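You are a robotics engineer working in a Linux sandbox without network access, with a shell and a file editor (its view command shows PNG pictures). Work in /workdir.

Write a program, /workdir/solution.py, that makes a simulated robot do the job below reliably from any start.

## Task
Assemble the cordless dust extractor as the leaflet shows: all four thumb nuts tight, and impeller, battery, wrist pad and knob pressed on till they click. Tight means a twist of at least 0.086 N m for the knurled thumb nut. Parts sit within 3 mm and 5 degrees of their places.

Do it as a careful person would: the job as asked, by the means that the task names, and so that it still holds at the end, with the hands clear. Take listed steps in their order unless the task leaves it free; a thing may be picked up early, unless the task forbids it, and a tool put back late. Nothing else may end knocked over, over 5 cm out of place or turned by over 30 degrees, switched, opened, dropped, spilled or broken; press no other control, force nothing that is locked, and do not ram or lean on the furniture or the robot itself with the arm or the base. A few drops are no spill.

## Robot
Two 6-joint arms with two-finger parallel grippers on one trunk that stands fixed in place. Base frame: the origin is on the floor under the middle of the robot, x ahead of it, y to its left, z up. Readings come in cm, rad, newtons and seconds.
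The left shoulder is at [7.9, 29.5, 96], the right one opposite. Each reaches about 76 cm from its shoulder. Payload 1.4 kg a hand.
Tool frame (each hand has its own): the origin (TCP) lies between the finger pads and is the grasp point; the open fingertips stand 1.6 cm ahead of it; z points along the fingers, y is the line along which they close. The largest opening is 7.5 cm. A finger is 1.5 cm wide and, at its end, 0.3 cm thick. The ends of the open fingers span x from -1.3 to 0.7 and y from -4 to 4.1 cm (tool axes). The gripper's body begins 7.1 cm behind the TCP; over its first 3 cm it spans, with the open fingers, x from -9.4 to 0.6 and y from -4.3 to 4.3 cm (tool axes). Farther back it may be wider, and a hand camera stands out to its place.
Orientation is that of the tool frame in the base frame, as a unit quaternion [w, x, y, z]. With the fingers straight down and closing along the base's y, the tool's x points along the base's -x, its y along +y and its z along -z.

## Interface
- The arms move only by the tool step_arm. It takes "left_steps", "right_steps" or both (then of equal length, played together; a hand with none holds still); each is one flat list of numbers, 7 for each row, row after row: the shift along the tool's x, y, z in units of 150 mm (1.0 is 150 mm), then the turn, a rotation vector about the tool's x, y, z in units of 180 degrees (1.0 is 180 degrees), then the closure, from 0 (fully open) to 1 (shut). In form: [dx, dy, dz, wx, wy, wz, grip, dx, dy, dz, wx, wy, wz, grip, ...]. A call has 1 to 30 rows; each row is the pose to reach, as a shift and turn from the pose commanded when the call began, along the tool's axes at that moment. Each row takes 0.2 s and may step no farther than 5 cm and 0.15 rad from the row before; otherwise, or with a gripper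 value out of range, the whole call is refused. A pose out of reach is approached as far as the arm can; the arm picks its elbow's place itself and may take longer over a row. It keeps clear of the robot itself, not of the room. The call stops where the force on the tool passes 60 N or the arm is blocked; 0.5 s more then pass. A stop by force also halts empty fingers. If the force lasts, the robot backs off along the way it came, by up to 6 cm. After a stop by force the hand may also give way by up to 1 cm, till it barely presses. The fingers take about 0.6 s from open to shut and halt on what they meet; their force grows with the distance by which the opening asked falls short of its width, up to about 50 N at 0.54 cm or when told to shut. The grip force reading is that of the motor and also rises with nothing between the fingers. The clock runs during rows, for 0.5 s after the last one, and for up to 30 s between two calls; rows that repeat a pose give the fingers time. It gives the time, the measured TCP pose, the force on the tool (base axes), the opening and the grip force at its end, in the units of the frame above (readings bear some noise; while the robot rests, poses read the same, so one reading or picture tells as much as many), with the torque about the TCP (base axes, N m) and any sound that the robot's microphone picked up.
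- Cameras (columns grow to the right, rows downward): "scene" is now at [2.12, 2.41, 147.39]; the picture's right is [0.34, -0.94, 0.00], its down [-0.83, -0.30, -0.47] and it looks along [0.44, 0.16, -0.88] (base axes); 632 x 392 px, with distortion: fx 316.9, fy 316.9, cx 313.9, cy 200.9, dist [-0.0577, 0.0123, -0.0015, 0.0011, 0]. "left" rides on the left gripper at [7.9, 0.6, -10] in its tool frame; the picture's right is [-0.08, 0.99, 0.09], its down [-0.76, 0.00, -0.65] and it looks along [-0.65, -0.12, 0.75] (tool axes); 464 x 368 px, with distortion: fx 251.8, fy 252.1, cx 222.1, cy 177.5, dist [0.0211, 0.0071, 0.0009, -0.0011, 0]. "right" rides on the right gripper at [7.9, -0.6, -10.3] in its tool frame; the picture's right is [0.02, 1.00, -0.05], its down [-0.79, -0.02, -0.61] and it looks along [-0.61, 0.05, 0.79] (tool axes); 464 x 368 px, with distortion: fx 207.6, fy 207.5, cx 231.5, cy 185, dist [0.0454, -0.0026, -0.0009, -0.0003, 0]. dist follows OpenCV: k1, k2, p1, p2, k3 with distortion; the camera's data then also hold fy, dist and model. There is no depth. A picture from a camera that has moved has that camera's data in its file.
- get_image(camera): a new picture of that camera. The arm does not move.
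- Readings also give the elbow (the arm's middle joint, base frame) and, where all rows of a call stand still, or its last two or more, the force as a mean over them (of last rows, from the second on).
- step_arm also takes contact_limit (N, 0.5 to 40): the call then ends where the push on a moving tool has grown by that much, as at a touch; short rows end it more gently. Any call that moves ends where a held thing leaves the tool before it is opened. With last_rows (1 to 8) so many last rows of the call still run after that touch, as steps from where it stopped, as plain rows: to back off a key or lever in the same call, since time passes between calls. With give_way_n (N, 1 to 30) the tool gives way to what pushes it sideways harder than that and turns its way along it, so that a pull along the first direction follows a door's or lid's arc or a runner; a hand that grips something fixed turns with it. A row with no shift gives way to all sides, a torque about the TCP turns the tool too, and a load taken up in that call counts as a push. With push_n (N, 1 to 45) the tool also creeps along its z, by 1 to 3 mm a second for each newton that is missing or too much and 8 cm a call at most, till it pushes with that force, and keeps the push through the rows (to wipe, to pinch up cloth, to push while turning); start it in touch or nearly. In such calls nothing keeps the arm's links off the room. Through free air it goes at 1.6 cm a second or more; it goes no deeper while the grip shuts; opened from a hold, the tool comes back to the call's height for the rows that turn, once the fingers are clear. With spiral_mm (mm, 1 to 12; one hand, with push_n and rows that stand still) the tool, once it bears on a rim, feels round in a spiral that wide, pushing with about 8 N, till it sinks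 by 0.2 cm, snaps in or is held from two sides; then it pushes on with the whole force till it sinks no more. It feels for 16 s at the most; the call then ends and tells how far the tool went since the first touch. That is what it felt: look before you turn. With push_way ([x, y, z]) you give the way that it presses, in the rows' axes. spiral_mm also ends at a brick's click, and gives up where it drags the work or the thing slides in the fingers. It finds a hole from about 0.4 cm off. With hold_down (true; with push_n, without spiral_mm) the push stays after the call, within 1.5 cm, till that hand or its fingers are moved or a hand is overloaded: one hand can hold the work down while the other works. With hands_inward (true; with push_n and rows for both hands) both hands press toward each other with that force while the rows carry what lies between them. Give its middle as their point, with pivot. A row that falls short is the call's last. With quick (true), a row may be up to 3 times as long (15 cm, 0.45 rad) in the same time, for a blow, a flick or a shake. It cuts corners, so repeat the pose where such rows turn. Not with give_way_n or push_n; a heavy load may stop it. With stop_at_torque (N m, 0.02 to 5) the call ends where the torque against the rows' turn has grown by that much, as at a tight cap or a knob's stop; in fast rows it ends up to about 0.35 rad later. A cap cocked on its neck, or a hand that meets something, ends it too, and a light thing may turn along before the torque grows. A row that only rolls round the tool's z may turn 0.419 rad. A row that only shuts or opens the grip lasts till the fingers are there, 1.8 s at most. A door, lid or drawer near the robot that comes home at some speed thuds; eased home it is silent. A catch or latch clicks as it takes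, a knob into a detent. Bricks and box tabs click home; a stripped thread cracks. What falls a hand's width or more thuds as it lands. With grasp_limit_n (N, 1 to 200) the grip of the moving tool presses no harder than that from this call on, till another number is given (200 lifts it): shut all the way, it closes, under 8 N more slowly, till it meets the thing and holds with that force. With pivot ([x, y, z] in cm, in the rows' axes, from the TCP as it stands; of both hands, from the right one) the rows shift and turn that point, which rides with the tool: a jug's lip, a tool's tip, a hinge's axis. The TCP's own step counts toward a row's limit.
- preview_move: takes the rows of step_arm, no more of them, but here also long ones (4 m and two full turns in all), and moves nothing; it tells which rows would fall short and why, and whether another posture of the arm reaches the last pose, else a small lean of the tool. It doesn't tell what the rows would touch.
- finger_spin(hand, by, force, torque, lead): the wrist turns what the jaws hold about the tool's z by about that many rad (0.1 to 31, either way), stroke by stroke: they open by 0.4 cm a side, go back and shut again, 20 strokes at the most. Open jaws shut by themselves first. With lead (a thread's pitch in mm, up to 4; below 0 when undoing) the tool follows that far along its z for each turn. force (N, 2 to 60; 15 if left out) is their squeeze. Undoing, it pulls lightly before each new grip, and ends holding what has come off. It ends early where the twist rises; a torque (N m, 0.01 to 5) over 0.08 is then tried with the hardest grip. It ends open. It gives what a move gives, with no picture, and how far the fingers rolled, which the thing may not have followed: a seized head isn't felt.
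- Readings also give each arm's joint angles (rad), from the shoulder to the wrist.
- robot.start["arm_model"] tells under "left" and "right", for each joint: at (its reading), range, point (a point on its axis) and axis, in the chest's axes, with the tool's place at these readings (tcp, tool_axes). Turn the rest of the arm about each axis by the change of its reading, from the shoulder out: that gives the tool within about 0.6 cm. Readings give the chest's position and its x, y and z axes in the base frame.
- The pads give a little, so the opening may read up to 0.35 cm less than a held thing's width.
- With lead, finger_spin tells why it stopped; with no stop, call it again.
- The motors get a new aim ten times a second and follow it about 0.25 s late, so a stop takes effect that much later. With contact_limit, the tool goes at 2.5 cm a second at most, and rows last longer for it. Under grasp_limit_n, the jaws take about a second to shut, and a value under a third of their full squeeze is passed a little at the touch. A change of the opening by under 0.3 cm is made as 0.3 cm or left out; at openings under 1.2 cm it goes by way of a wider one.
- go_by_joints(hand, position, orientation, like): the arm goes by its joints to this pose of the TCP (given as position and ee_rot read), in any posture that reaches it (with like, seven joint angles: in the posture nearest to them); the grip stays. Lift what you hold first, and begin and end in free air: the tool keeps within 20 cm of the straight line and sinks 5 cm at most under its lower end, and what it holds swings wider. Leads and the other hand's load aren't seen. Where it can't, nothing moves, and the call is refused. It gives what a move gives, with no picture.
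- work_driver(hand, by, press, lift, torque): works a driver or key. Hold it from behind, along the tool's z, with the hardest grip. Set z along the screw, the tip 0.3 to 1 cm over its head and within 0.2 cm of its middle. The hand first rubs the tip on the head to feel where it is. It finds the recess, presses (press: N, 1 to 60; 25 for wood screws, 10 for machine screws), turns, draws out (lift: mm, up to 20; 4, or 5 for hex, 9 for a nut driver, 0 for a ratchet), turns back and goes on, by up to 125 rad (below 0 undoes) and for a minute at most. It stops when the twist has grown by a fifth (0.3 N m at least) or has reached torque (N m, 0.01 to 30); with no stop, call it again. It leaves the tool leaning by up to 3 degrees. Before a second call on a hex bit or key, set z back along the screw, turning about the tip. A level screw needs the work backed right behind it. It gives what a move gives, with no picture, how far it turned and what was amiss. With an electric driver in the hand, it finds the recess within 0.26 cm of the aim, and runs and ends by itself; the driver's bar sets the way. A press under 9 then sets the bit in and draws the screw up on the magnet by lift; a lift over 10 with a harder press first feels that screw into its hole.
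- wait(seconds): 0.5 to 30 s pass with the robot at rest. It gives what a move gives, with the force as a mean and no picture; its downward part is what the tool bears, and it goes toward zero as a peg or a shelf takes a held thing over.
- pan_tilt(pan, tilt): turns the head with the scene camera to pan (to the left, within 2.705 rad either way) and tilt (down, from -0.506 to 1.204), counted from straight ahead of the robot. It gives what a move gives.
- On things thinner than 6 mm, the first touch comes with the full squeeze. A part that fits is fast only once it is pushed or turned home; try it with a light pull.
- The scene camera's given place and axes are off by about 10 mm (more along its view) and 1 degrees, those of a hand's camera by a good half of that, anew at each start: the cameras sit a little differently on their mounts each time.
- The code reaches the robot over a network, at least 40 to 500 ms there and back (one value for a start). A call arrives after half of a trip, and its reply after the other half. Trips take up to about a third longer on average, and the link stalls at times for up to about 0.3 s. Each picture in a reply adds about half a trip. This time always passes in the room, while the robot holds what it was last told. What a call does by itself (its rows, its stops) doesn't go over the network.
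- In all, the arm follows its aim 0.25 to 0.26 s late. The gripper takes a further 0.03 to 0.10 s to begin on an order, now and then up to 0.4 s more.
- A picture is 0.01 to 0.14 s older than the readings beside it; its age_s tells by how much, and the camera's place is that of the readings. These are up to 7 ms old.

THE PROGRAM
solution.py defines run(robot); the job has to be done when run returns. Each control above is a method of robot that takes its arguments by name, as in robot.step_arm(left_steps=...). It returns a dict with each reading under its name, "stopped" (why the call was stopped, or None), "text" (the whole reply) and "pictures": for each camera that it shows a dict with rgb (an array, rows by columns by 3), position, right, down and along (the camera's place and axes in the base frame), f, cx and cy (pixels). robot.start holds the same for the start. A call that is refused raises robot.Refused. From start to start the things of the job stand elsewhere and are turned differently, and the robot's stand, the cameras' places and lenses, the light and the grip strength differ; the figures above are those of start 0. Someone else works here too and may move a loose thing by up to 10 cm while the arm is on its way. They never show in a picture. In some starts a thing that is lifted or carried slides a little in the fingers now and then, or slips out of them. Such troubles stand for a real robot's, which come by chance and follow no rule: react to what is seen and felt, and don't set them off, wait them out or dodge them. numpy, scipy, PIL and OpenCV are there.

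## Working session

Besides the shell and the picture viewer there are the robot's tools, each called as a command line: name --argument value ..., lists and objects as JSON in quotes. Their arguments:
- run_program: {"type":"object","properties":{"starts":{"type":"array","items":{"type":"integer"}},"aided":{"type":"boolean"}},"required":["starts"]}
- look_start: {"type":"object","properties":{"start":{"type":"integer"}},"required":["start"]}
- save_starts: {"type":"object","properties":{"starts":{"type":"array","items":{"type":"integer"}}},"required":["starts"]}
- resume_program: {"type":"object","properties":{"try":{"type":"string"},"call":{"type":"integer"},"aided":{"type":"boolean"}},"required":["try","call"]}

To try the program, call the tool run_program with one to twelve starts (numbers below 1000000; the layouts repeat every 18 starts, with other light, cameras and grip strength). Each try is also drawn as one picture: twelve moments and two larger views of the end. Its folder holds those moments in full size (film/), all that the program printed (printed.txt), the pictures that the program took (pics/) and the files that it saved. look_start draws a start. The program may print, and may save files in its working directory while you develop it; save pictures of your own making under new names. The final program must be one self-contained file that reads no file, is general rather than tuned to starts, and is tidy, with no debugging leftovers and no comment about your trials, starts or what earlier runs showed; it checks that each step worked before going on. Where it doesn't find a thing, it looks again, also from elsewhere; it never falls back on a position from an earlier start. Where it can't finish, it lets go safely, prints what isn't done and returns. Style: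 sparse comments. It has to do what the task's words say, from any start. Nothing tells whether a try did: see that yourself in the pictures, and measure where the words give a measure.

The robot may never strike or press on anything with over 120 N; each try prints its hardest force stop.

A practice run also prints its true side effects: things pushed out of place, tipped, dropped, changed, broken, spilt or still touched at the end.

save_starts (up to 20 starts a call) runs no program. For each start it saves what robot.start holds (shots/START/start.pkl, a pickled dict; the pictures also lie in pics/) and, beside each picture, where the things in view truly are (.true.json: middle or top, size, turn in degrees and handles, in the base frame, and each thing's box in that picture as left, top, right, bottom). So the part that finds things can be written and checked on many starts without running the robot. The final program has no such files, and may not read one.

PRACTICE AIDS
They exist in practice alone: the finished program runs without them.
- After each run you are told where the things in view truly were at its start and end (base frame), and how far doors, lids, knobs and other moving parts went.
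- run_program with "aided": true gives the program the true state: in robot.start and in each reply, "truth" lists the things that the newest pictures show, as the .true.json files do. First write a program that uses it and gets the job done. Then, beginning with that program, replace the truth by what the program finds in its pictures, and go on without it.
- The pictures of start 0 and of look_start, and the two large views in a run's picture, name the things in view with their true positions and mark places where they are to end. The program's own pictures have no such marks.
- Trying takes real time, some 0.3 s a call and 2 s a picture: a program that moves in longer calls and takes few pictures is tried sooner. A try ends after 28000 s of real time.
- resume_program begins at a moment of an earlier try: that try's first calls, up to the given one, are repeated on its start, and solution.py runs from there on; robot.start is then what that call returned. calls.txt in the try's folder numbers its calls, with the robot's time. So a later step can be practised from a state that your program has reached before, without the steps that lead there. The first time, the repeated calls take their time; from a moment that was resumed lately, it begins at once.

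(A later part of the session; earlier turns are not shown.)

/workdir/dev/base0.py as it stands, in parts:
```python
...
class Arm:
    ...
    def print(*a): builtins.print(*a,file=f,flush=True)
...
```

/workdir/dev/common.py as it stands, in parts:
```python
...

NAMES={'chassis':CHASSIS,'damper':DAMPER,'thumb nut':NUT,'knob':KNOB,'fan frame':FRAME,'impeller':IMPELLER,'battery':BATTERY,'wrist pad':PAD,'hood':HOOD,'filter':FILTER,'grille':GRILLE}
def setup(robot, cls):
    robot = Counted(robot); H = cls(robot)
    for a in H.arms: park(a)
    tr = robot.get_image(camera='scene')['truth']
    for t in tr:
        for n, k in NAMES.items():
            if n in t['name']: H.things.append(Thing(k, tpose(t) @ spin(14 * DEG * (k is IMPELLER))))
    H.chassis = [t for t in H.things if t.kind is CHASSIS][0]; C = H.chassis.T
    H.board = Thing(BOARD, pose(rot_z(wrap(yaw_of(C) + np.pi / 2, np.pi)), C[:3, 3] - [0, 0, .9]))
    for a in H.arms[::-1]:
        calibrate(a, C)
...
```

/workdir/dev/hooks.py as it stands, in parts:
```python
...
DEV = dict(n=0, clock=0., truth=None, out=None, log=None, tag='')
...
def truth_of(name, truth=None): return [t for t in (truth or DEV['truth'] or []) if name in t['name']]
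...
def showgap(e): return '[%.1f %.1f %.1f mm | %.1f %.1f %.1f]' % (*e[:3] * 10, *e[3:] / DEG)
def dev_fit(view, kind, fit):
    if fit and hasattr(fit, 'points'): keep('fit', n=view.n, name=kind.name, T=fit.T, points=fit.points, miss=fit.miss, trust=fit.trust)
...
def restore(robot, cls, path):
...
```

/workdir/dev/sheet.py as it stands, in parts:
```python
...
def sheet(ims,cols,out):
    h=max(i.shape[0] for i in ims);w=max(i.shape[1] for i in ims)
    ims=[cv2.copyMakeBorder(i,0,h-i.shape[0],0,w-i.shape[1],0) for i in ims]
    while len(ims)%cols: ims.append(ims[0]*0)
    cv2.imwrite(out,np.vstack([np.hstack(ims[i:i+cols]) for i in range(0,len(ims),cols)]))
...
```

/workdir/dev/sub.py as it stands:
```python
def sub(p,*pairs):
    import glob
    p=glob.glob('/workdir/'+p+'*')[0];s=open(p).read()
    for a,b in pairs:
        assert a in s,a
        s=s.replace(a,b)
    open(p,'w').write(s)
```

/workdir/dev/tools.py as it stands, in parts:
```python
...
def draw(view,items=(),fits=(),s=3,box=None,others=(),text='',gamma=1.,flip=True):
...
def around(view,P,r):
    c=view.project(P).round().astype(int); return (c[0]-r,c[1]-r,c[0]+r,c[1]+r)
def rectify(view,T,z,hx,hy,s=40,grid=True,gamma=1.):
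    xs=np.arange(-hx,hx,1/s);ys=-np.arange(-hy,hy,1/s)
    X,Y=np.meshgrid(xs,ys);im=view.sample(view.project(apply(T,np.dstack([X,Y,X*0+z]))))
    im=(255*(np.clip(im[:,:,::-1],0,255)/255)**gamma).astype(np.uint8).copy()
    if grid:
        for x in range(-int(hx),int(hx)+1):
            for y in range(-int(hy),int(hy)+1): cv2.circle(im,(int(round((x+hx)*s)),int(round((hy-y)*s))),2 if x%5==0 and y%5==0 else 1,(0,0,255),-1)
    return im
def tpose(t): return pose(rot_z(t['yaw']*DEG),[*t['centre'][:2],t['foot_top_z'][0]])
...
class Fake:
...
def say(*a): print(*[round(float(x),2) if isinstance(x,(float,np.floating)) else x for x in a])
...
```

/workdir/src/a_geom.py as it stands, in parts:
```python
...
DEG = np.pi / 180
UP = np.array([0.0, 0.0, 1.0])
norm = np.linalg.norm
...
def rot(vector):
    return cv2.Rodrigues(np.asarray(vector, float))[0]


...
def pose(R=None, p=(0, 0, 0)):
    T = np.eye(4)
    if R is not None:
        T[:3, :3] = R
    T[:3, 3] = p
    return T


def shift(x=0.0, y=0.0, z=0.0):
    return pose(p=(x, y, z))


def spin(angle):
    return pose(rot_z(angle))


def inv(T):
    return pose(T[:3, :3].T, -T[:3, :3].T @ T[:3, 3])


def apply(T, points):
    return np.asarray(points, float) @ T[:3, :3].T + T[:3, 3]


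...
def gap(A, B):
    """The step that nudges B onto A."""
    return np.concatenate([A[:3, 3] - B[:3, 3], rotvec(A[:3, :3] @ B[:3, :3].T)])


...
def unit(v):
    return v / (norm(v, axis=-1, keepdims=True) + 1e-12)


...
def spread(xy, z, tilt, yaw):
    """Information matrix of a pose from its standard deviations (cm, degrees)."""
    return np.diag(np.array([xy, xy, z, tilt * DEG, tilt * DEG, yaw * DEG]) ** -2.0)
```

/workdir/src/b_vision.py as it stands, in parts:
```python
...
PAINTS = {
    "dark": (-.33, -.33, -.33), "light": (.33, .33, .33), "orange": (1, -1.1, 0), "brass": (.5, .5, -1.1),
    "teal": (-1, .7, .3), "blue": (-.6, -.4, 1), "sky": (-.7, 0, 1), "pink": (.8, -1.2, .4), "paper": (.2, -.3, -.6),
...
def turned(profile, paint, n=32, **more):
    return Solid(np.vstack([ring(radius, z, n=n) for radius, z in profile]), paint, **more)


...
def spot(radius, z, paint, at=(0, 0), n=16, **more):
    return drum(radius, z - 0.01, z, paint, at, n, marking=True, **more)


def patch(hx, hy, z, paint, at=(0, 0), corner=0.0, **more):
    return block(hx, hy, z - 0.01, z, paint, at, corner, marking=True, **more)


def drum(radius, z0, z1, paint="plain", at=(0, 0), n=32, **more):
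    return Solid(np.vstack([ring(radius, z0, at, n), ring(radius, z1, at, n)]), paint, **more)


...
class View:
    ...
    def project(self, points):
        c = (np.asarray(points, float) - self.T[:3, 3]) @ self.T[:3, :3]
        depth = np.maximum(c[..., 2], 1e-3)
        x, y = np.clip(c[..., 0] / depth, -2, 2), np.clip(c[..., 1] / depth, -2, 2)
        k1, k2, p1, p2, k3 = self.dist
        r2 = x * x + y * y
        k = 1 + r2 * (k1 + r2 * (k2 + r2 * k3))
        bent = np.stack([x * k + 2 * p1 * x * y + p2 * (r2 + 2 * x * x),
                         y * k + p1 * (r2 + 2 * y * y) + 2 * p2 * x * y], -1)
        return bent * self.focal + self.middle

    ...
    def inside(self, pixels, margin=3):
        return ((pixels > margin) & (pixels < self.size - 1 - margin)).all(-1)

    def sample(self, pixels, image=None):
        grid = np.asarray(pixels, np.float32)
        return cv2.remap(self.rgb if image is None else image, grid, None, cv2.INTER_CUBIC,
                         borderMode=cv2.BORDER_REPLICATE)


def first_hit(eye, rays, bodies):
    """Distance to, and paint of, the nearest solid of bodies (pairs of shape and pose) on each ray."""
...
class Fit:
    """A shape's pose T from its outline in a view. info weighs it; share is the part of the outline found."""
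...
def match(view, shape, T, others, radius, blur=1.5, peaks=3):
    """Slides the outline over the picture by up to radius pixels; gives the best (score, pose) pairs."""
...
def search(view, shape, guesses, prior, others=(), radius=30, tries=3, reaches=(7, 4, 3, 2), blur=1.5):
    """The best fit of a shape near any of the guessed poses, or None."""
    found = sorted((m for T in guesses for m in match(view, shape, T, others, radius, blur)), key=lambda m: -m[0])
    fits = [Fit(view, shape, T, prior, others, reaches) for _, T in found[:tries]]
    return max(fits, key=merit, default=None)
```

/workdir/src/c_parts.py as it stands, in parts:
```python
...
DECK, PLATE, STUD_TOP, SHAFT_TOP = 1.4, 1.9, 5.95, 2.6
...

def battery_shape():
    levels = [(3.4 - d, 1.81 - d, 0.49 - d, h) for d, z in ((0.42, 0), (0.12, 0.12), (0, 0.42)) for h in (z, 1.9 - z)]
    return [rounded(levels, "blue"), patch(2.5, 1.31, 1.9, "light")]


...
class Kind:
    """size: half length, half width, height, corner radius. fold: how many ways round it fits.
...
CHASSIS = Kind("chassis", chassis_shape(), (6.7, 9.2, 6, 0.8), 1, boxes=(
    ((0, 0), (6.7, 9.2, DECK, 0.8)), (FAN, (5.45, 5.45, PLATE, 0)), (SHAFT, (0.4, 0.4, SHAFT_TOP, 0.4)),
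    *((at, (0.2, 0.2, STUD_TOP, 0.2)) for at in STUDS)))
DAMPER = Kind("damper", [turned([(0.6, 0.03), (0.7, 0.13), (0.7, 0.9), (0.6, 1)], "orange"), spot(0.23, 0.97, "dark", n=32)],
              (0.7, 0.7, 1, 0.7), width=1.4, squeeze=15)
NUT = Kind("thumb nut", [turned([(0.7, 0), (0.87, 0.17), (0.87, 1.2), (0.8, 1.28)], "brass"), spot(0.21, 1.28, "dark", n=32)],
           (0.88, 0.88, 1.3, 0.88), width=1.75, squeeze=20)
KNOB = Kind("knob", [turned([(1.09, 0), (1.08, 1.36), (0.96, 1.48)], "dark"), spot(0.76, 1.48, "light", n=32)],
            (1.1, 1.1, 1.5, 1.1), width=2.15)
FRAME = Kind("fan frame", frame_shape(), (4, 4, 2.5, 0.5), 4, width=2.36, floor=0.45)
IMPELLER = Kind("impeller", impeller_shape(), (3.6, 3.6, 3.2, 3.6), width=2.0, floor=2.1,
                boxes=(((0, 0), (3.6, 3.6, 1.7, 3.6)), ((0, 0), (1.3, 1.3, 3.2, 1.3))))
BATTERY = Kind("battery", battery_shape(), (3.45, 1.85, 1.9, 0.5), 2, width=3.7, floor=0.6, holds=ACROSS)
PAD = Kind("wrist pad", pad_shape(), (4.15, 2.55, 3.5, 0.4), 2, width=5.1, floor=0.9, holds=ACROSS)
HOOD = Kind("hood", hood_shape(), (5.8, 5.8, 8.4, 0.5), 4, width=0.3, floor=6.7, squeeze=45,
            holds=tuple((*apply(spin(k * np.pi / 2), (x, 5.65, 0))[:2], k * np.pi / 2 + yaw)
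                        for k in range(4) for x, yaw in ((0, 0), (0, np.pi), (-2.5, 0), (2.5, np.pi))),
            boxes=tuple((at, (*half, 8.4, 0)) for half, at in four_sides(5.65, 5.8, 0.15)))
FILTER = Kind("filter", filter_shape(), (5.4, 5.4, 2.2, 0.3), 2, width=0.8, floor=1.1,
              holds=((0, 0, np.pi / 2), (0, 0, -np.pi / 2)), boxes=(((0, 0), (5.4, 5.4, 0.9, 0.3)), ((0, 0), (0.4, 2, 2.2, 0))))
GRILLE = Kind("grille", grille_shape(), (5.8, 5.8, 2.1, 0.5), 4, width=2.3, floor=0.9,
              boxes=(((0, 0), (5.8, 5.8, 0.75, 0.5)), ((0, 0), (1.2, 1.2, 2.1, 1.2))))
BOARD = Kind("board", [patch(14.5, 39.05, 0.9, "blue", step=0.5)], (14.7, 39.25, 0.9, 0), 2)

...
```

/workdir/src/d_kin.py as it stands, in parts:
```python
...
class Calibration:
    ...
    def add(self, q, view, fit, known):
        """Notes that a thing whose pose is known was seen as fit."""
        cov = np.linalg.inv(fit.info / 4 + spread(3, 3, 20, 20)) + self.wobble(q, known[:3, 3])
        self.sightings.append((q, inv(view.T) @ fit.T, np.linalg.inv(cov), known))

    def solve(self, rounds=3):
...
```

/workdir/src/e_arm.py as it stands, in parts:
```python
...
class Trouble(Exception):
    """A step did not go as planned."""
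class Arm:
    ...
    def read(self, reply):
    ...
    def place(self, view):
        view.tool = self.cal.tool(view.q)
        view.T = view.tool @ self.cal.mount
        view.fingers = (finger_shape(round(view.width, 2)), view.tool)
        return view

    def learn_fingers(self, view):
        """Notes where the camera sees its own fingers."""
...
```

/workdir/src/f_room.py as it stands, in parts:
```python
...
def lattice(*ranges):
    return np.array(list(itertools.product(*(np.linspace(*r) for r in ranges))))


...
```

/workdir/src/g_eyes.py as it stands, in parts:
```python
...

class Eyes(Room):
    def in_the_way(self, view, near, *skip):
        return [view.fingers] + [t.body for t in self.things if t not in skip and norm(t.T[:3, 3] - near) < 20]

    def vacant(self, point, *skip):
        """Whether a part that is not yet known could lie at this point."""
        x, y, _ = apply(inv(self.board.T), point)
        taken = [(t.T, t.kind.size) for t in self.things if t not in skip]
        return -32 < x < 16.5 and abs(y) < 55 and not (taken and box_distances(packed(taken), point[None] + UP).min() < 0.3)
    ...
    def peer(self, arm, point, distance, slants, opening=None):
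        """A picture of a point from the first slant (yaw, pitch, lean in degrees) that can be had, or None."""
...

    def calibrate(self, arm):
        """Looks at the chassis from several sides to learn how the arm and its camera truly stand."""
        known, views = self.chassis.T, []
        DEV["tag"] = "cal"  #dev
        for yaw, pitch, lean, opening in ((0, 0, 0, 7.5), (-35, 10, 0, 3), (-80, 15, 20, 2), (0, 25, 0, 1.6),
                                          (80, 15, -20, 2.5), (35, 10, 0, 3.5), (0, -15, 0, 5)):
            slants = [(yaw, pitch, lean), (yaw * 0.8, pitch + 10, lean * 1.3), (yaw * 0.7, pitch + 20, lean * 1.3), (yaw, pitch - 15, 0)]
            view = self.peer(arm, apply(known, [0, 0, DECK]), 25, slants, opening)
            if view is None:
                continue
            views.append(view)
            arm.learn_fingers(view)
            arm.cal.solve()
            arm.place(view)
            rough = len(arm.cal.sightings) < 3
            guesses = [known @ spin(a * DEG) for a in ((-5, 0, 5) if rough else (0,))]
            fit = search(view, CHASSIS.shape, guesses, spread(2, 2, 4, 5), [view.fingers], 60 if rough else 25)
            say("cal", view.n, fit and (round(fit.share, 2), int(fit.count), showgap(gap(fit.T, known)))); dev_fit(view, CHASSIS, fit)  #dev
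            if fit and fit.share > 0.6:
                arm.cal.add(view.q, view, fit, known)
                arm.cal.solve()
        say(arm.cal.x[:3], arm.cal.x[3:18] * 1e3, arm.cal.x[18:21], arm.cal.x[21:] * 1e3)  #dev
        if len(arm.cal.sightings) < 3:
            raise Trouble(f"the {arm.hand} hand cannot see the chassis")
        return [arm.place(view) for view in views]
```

View /workdir/v/a.png

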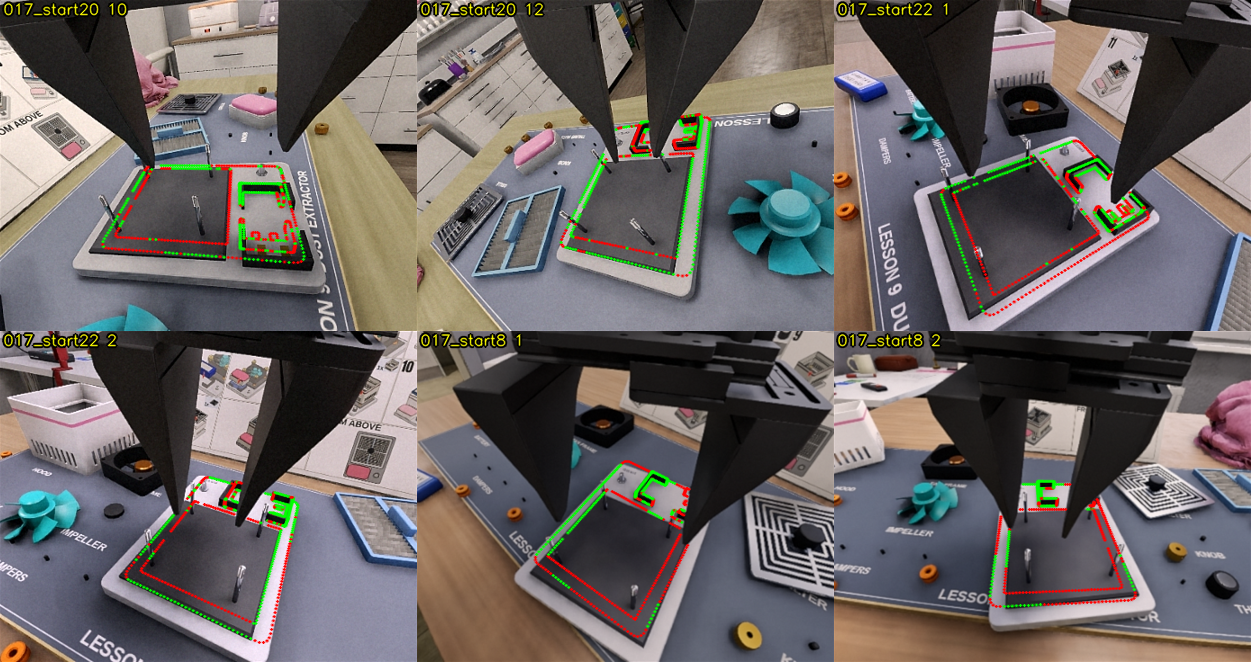

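```bash
cd /workdir; cat > /tmp/e.py <<'EOF'
exec(open('/workdir/dev/sub.py').read())
s=open('src/g_eyes.py').read()
s=s[:s.index('    def calibrate')]+'''    def learn_chassis(self, arm, view):
        known, rough = self.chassis.T, len(arm.cal.sightings) < 3
        guesses = [known @ shift(z=z) @ spin(a * DEG) for z, a in lattice((-3, 3, 5), (-5, 5, 3))] if rough else [known]
        arm.place(view)
        fit = search(view, CHASSIS.shape, guesses, spread(2, 2, 4, 5), [view.fingers], 65 if rough else 25, 5, (9, 6, 4, 3, 2))
        say("cal", view.n, fit and (round(float(fit.share), 2), int(fit.count), showgap(gap(fit.T, known)))); dev_fit(view, CHASSIS, fit)  #dev
        if not fit or fit.share < 0.7:
            return False
        arm.cal.add(view.q, view, fit, known)
        arm.cal.solve()
        return True

    def calibrate(self, arm):
        """Looks at the chassis from several sides to learn how the arm and its camera truly stand."""
        views, missed = [], []
        DEV["tag"] = "cal"  #dev
        for yaw, pitch, lean, opening in ((0, 0, 0, 7.5), (-35, 10, 0, 3), (-80, 15, 20, 2), (0, 25, 0, 1.6),
                                          (80, 15, -20, 2.5), (35, 10, 0, 3.5), (0, -15, 0, 5)):
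            slants = [(yaw, pitch, lean), (yaw * 0.8, pitch + 10, lean * 1.3), (yaw * 0.7, pitch + 20, lean * 1.3), (yaw, pitch - 15, 0)]
            view = self.peer(arm, apply(self.chassis.T, [0, 0, DECK]), 25, slants, opening)
            if view:
                views.append(view)
                arm.learn_fingers(view)
                arm.cal.solve()
                if not self.learn_chassis(arm, view):
                    missed.append(view)
        for view in missed:
            self.learn_chassis(arm, view)
        say(arm.cal.x[:3], arm.cal.x[3:18] * 1e3, arm.cal.x[18:21], arm.cal.x[21:] * 1e3)  #dev
        if len(arm.cal.sightings) < 3:
            raise Trouble(f"the {arm.hand} hand cannot see the chassis")
        return [arm.place(view) for view in views]


'''
open('src/g_eyes.py','w').write(s)
open('dev/tools.py','a').write('''
NAMES={'chassis':CHASSIS,'damper':DAMPER,'thumb nut':NUT,'knob':KNOB,'fan frame':FRAME,'impeller':IMPELLER,'battery':BATTERY,'wrist pad':PAD,'hood':HOOD,'filter':FILTER,'grille':GRILLE}
def surveyed(run,cls=None):
    H=restore(Fake(),cls or Eyes,run+'/cp_cal'); V=[v for v in views(run) if v.tag in ('','cal','survey')]; seen={}
    for v in V:
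        if v.hand!='scene': H.arms[v.hand=='right'].place(v)
        for t in v.truth or []:
            if not any(n==t['name'] and norm(np.subtract(c,t['centre']))<1 for n,c in seen): seen[t['name'],tuple(t['centre'])]=t
    W=H.chassis.T@inv(tpose(truth_of('chassis',list(seen.values()))[0]))
    return H,V,[(k,apply(W,t['centre']),t['tilt'],t) for t in seen.values() for n,k in NAMES.items() if n in t['name']]
''')
EOF
python3 /tmp/e.py; cat > /tmp/a.py <<'EOF'
exec(open('/workdir/dev/tools.py').read())
crops={DAMPER:[],NUT:[],KNOB:[]}; pegs=[]
for r in sorted(glob.glob('runs/017*')):
    H,V,TR=surveyed(r[5:]); B=H.board.T; E={}
    for v in V[1:]:
        oth=[v.fingers]+[t.body for t in H.things]
        for ax,sg in ((0,1),(0,-1),(1,1),(1,-1)):
            half=(14.5,39.05); u=np.arange(-half[1-ax]+1,half[1-ax]-1,.5); w=half[ax]+np.arange(-2.5,2.5,.04)
            P=np.zeros((len(u),len(w),3)); P[...,1-ax]=u[:,None]; P[...,ax]=sg*w; P[...,2]=.9; Wd=apply(B,P); px=v.project(Wd); mid=Wd[:,62]
            ok=v.inside(px).all(1)&(norm(mid-v.T[:3,3],axis=1)<32)&np.isinf(first_hit(v.T[:3,3],unit(mid-v.T[:3,3]),oth)[0])
            if ok.sum()<6: continue
            c=cv2.GaussianBlur(v.sample(px[ok])@np.float32([-.6,-.4,1]),(5,1),0); k=np.diff(c).argmin(1); E.setdefault((ax,sg),[]).extend(zip(u[ok],w[k]+.02))
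    from scipy.stats import siegelslopes
    L={k:siegelslopes(*np.array(e).T[::-1]) for k,e in E.items()}
    g=lambda *k: L[k][1] if k in L else np.nan
    print(r,'half',round((g(0,1)+g(0,-1))/2,2),round((g(1,1)+g(1,-1))/2,2),'off',round((g(0,1)-g(0,-1))/2,2),round((g(1,1)-g(1,-1))/2,2),'yaw',round(L[0,-1][0]/DEG,2),[a.cal.x[2].round(2) for a in H.arms])
    if r[-2:] in ('t0','32'):
        B2=B@shift((g(0,1)-g(0,-1))/2,(g(1,1)-g(1,-1))/2)@spin(-L[0,-1][0])
        pegs+=[rectify(v,B2@shift(-6,y)@spin(-np.pi/2),.9,20,9,s=18) for v,y in ((V[-2],20),([v for v in V if v.tag=='survey'][1],-20))]
    for k,p,tilt,t in TR:
        if k.small:
            vs=sorted([v for v in V[1:] if v.inside(v.project(p),15) and np.isinf(first_hit(v.T[:3,3],unit(p-v.T[:3,3])[None],[v.fingers])[0][0])],key=lambda v:norm(p-v.T[:3,3]))
            for v in vs[:2 if k is KNOB else 1]: crops[k].append(draw(v,s=1.8,box=around(v,p,20)))
sheet(crops[DAMPER]+crops[NUT]+crops[KNOB],20,'v/a.png'); sheet(pegs,2,'v/b.png')
EOF
python3 /tmp/a.py
```

```text
runs/017_start0 half 14.34 38.89 off -0.08 0.0 yaw 0.21 [np.float64(-0.18), np.float64(-0.68)]
runs/017_start12 half 14.35 38.95 off -0.07 -0.07 yaw 0.0 [np.float64(-0.16), np.float64(0.42)]
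runs/017_start19 half 14.38 38.87 off 0.04 0.18 yaw -0.07 [np.float64(0.55), np.float64(0.34)]
runs/017_start20 half 14.27 38.84 off -0.16 -0.1 yaw 0.13 [np.float64(-2.1), np.float64(-2.06)]
runs/017_start22 half 14.35 38.89 off -0.11 0.04 yaw 0.0 [np.float64(-1.59), np.float64(-1.61)]
runs/017_start24 half 14.37 38.73 off -0.11 -0.04 yaw 0.22 [np.float64(-0.6), np.float64(-0.74)]
runs/017_start31 half 14.39 37.66 off -0.08 -1.09 yaw -0.27 [np.float64(-0.57), np.float64(-0.66)]
runs/017_start32 half 14.36 37.61 off -0.04 -1.04 yaw -0.27 [np.float64(3.05), np.float64(1.98)]
runs/017_start34 half 14.38 38.76 off 0.12 0.03 yaw -0.18 [np.float64(1.18), np.float64(1.42)]
runs/017_start8 half 15.62 39.01 off 1.16 0.04 yaw 0.0 [np.float64(-1.77), np.float64(-1.47)]
```

View /workdir/v/a.png

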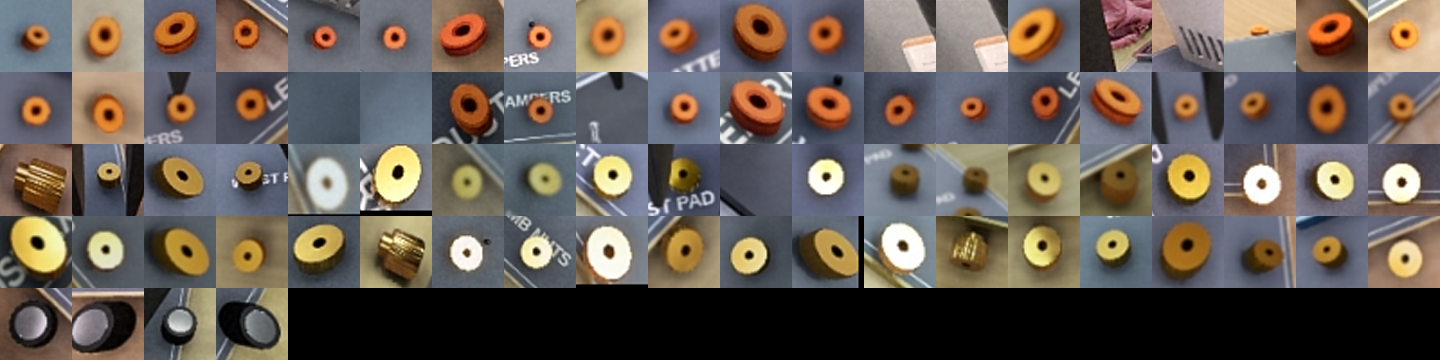

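View /workdir/v/b.png

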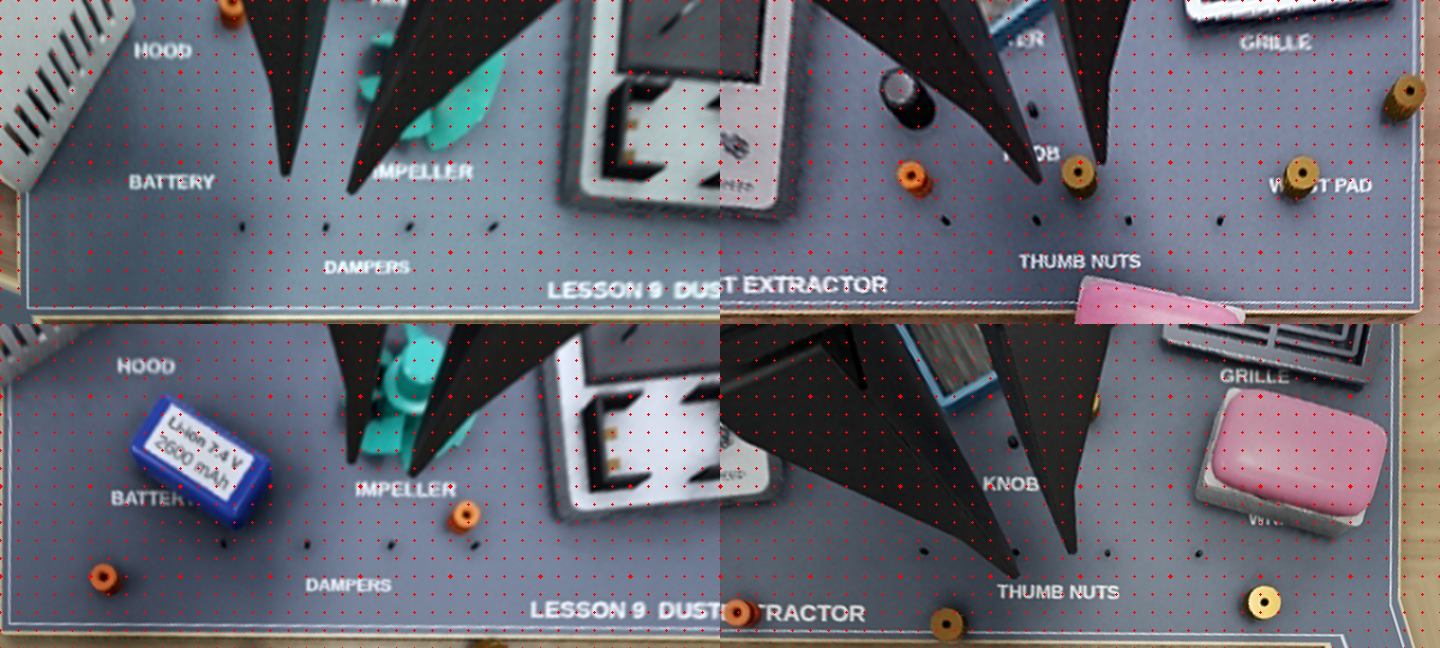

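```bash
cd /workdir; cat > /tmp/e.py <<'EOF'
exec(open('/workdir/dev/sub.py').read())
sub('src/b_',('r2 = x * x + y * y','r2 = np.minimum(x * x + y * y, 2.6)'))
sub('src/c_',('''BOARD = Kind("board", [patch(14.5, 39.05, 0.9, "blue", step=0.5)], (14.7, 39.25, 0.9, 0), 2)''',
'''PEGS = [(-3.3, -17.5), *((-9.8, 12.8 + 4.57 * k) for k in range(4)), *((-9.4, -12.65 - 5.03 * k) for k in range(4))]
BOARD = Kind("board", [patch(14.36, 38.88, 0.9, "blue", step=0.5)], (14.5, 39, 0.9, 0), 2, boxes=(
    ((0, 0), (14.5, 39, 0.9, 0)), ((-1.3, 17), (1.3, 1.3, 1.3, 1.3)), *((at, (0.25, 0.25, 1.7, 0.25)) for at in PEGS)))'''),
('''[turned([(0.7, 0), (0.87, 0.17), (0.87, 1.2), (0.8, 1.28)], "brass"), spot(0.21, 1.28, "dark", n=32)],''',
'''[drum(0.55, 0, 0.3, "mirror"), turned([(0.8, 0.3), (0.87, 0.38), (0.87, 1.2), (0.8, 1.28)], "mirror"),
                         spot(0.21, 1.28, "dark", n=32)],'''))
sub('src/g_',('''class Eyes''','''def lying(kind, T, yaw):
    """The pose of a small part that lies on its side where it would stand at T."""
    return T @ shift(z=kind.size[0]) @ spin(yaw) @ pose(rot([0, np.pi / 2, 0])) @ shift(z=-kind.size[2] / 2)


class Eyes'''))
EOF
python3 /tmp/e.py; cat > /tmp/a.py <<'EOF'
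exec(open('/workdir/dev/tools.py').read())
ims=[];obs=[]
for r in ('0','32','34','31'):
    H,V,TR=surveyed('017_start'+r)
    for k,p,tilt,t in TR:
        if k.small and tilt>20:
            print(r,t)
            vs=sorted([v for v in V[1:] if v.inside(v.project(p),15) and np.isinf(first_hit(v.T[:3,3],unit(p-v.T[:3,3])[None],[v.fingers])[0][0])],key=lambda v:norm(p-v.T[:3,3]))
            for v in vs[:3]:
                f=search(v,NUT.shape,[lying(NUT,shift(*p-.87*UP),a) for a in np.arange(24)*15*DEG],spread(1,.05,10,10),[v.fingers],8,6,(3,2,2))
                rr=int(1.7*v.focal[0]/((p-v.T[:3,3])@v.T[:3,2]))
                ims.append(draw(v,fits=[f],s=110/rr,box=around(v,p,rr),text='%.2f %d'%(f.share,np.arctan2(f.T[1,2],f.T[0,2])/DEG)))
sheet(ims,6,'v/a.png')
EOF
python3 /tmp/a.py
```

```text
0 {'name': 'knurled thumb nut', 'centre': [34.4, -2.1, 75.0], 'size': [1.8, 1.7, 1.3], 'yaw': -78.0, 'tilt': 90, 'foot_top_z': [73.7, 76.2]}
32 {'name': 'knurled thumb nut', 'centre': [30.8, 13.8, 74.4], 'size': [1.8, 1.7, 1.3], 'yaw': 160.0, 'tilt': 30, 'foot_top_z': [73.3, 75.6]}
34 {'name': 'knurled thumb nut', 'centre': [35.4, -23.5, 75.3], 'size': [1.8, 1.7, 1.3], 'yaw': 98.0, 'tilt': 90, 'foot_top_z': [74.1, 76.4]}
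31 {'name': 'knurled thumb nut', 'centre': [17.3, 6.3, 74.4], 'size': [1.8, 1.7, 1.3], 'yaw': 99.0, 'tilt': 90, 'foot_top_z': [73.6, 75.3]}
```

View /workdir/v/a.png

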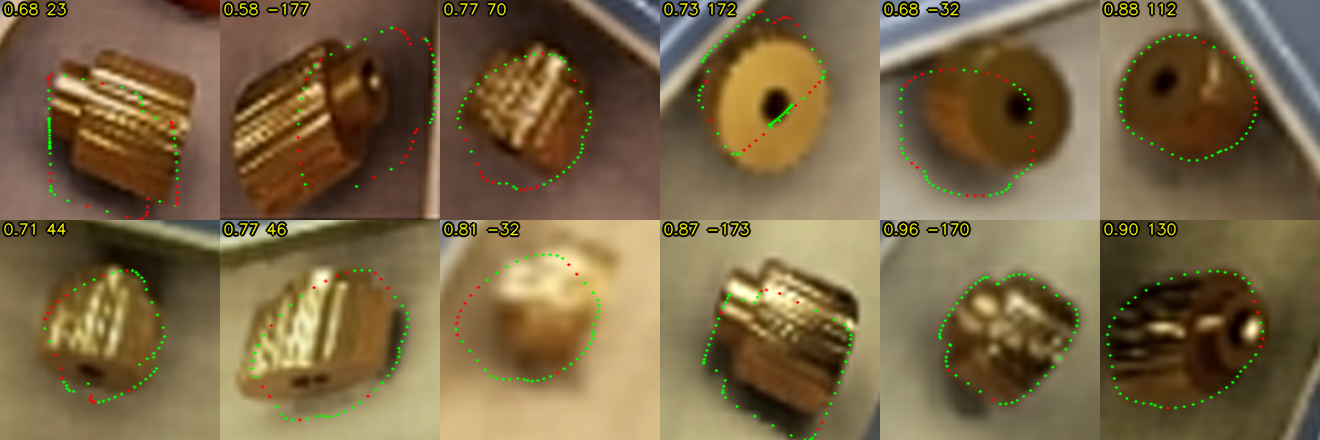

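```bash
cd /workdir; cat > /tmp/e.py <<'EOF'
exec(open('/workdir/dev/sub.py').read())
sub('src/b_',('"brass": (.5, .5, -1.1)','"brass": (.65, 0, -1.1)'))
sub('src/c_',('''[drum(0.55, 0, 0.3, "mirror"), turned([(0.8, 0.3), (0.87, 0.38), (0.87, 1.2), (0.8, 1.28)], "mirror"),
                         spot(0.21, 1.28, "dark", n=32)],
           (0.88''','''nut_shape(), (0.88'''),
('''def battery_shape''','''def nut_shape():
    return [drum(0.48, 0, 0.36, "brass", step=0.1), drum(0.87, 0.36, 1.28, "brass", step=0.1),
            spot(0.84, 1.28, "mirror", n=32), spot(0.21, 1.28, "dark", n=32), spot(0.21, 0.01, "dark", n=24)]


def battery_shape'''))
EOF
python3 /tmp/e.py; cat > /tmp/a.py <<'EOF'
exec(open('/workdir/dev/tools.py').read())
def tipped(kind,p,tilt,yaw):
    r,h=kind.size[0],kind.size[2]/2
    return shift(*p)@spin(yaw)@pose(rot([0,tilt,0]))@shift(z=-h)
ims=[];obs=[]
for r in ('0','32','34','31'):
    H,V,TR=surveyed('017_start'+r)
    for k,p,tilt,t in TR:
        if k.small and tilt>20:
            vs=sorted([v for v in V[1:] if v.inside(v.project(p),15) and np.isinf(first_hit(v.T[:3,3],unit(p-v.T[:3,3])[None],[v.fingers])[0][0])],key=lambda v:norm(p-v.T[:3,3]))[:3]
            hyp=[(0,0),(180,0)]+[(a,b) for a in (33,90) for b in range(0,360,15)]; t0=time.time()
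            M=[[match(v,NUT.shape,tipped(NUT,p,a*DEG,b*DEG),[v.fingers],8,1.0,1)[0] for v in vs] for a,b in hyp]
            F=[[Fit(v,NUT.shape,m[1],spread(1,.05,1,1),[v.fingers],(2,2)) for v,m in zip(vs,row)] for row in M]
            S=np.array([[m[0] for m in row] for row in M]).mean(1); Q=np.array([[f.share for f in row] for row in F]).mean(1)
            print(r,round(time.time()-t0,1),[(hyp[i],round(float(S[i]),2)) for i in np.argsort(-S)[:6]],round(S[0],2)); print('   ',[(hyp[i],round(float(Q[i]),2)) for i in np.argsort(-Q)[:6]],round(Q[0],2))
            for v,f in zip(vs,F[(S*Q).argmax()]):
                rr=int(1.7*v.focal[0]/((p-v.T[:3,3])@v.T[:3,2]))
                ims.append(draw(v,fits=[f],s=110/rr,box=around(v,p,rr),text='%.2f'%(f.share)))
sheet(ims,6,'v/a.png')
EOF
python3 /tmp/a.py
```

```text
0 1.0 [((90, 195), 0.35), ((180, 0), 0.3), ((90, 180), 0.3), ((90, 0), 0.29), ((33, 315), 0.29), ((33, 90), 0.29)] 0.27
    [((90, 195), 0.82), ((90, 180), 0.65), ((33, 75), 0.64), ((33, 60), 0.62), ((33, 210), 0.61), ((33, 15), 0.6)] 0.57
32 1.0 [((33, 180), 0.56), ((33, 195), 0.56), ((33, 210), 0.54), ((33, 165), 0.54), ((33, 225), 0.52), ((33, 150), 0.51)] 0.49
    [((33, 180), 0.93), ((33, 195), 0.92), ((33, 165), 0.88), ((33, 210), 0.84), ((33, 150), 0.78), ((90, 0), 0.72)] 0.7
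34 1.0 [((90, 180), 0.35), ((90, 195), 0.35), ((33, 270), 0.33), ((90, 15), 0.32), ((33, 285), 0.32), ((33, 315), 0.31)] 0.27
    [((90, 195), 0.77), ((90, 180), 0.76), ((33, 300), 0.64), ((33, 285), 0.64), ((90, 240), 0.64), ((90, 15), 0.62)] 0.52
31 1.1 [((90, 195), 0.34), ((90, 180), 0.33), ((33, 75), 0.31), ((33, 60), 0.31), ((90, 315), 0.3), ((33, 90), 0.3)] 0.29
    [((90, 195), 0.89), ((90, 180), 0.8), ((33, 75), 0.68), ((33, 225), 0.68), ((33, 315), 0.68), ((33, 60), 0.68)] 0.64
```

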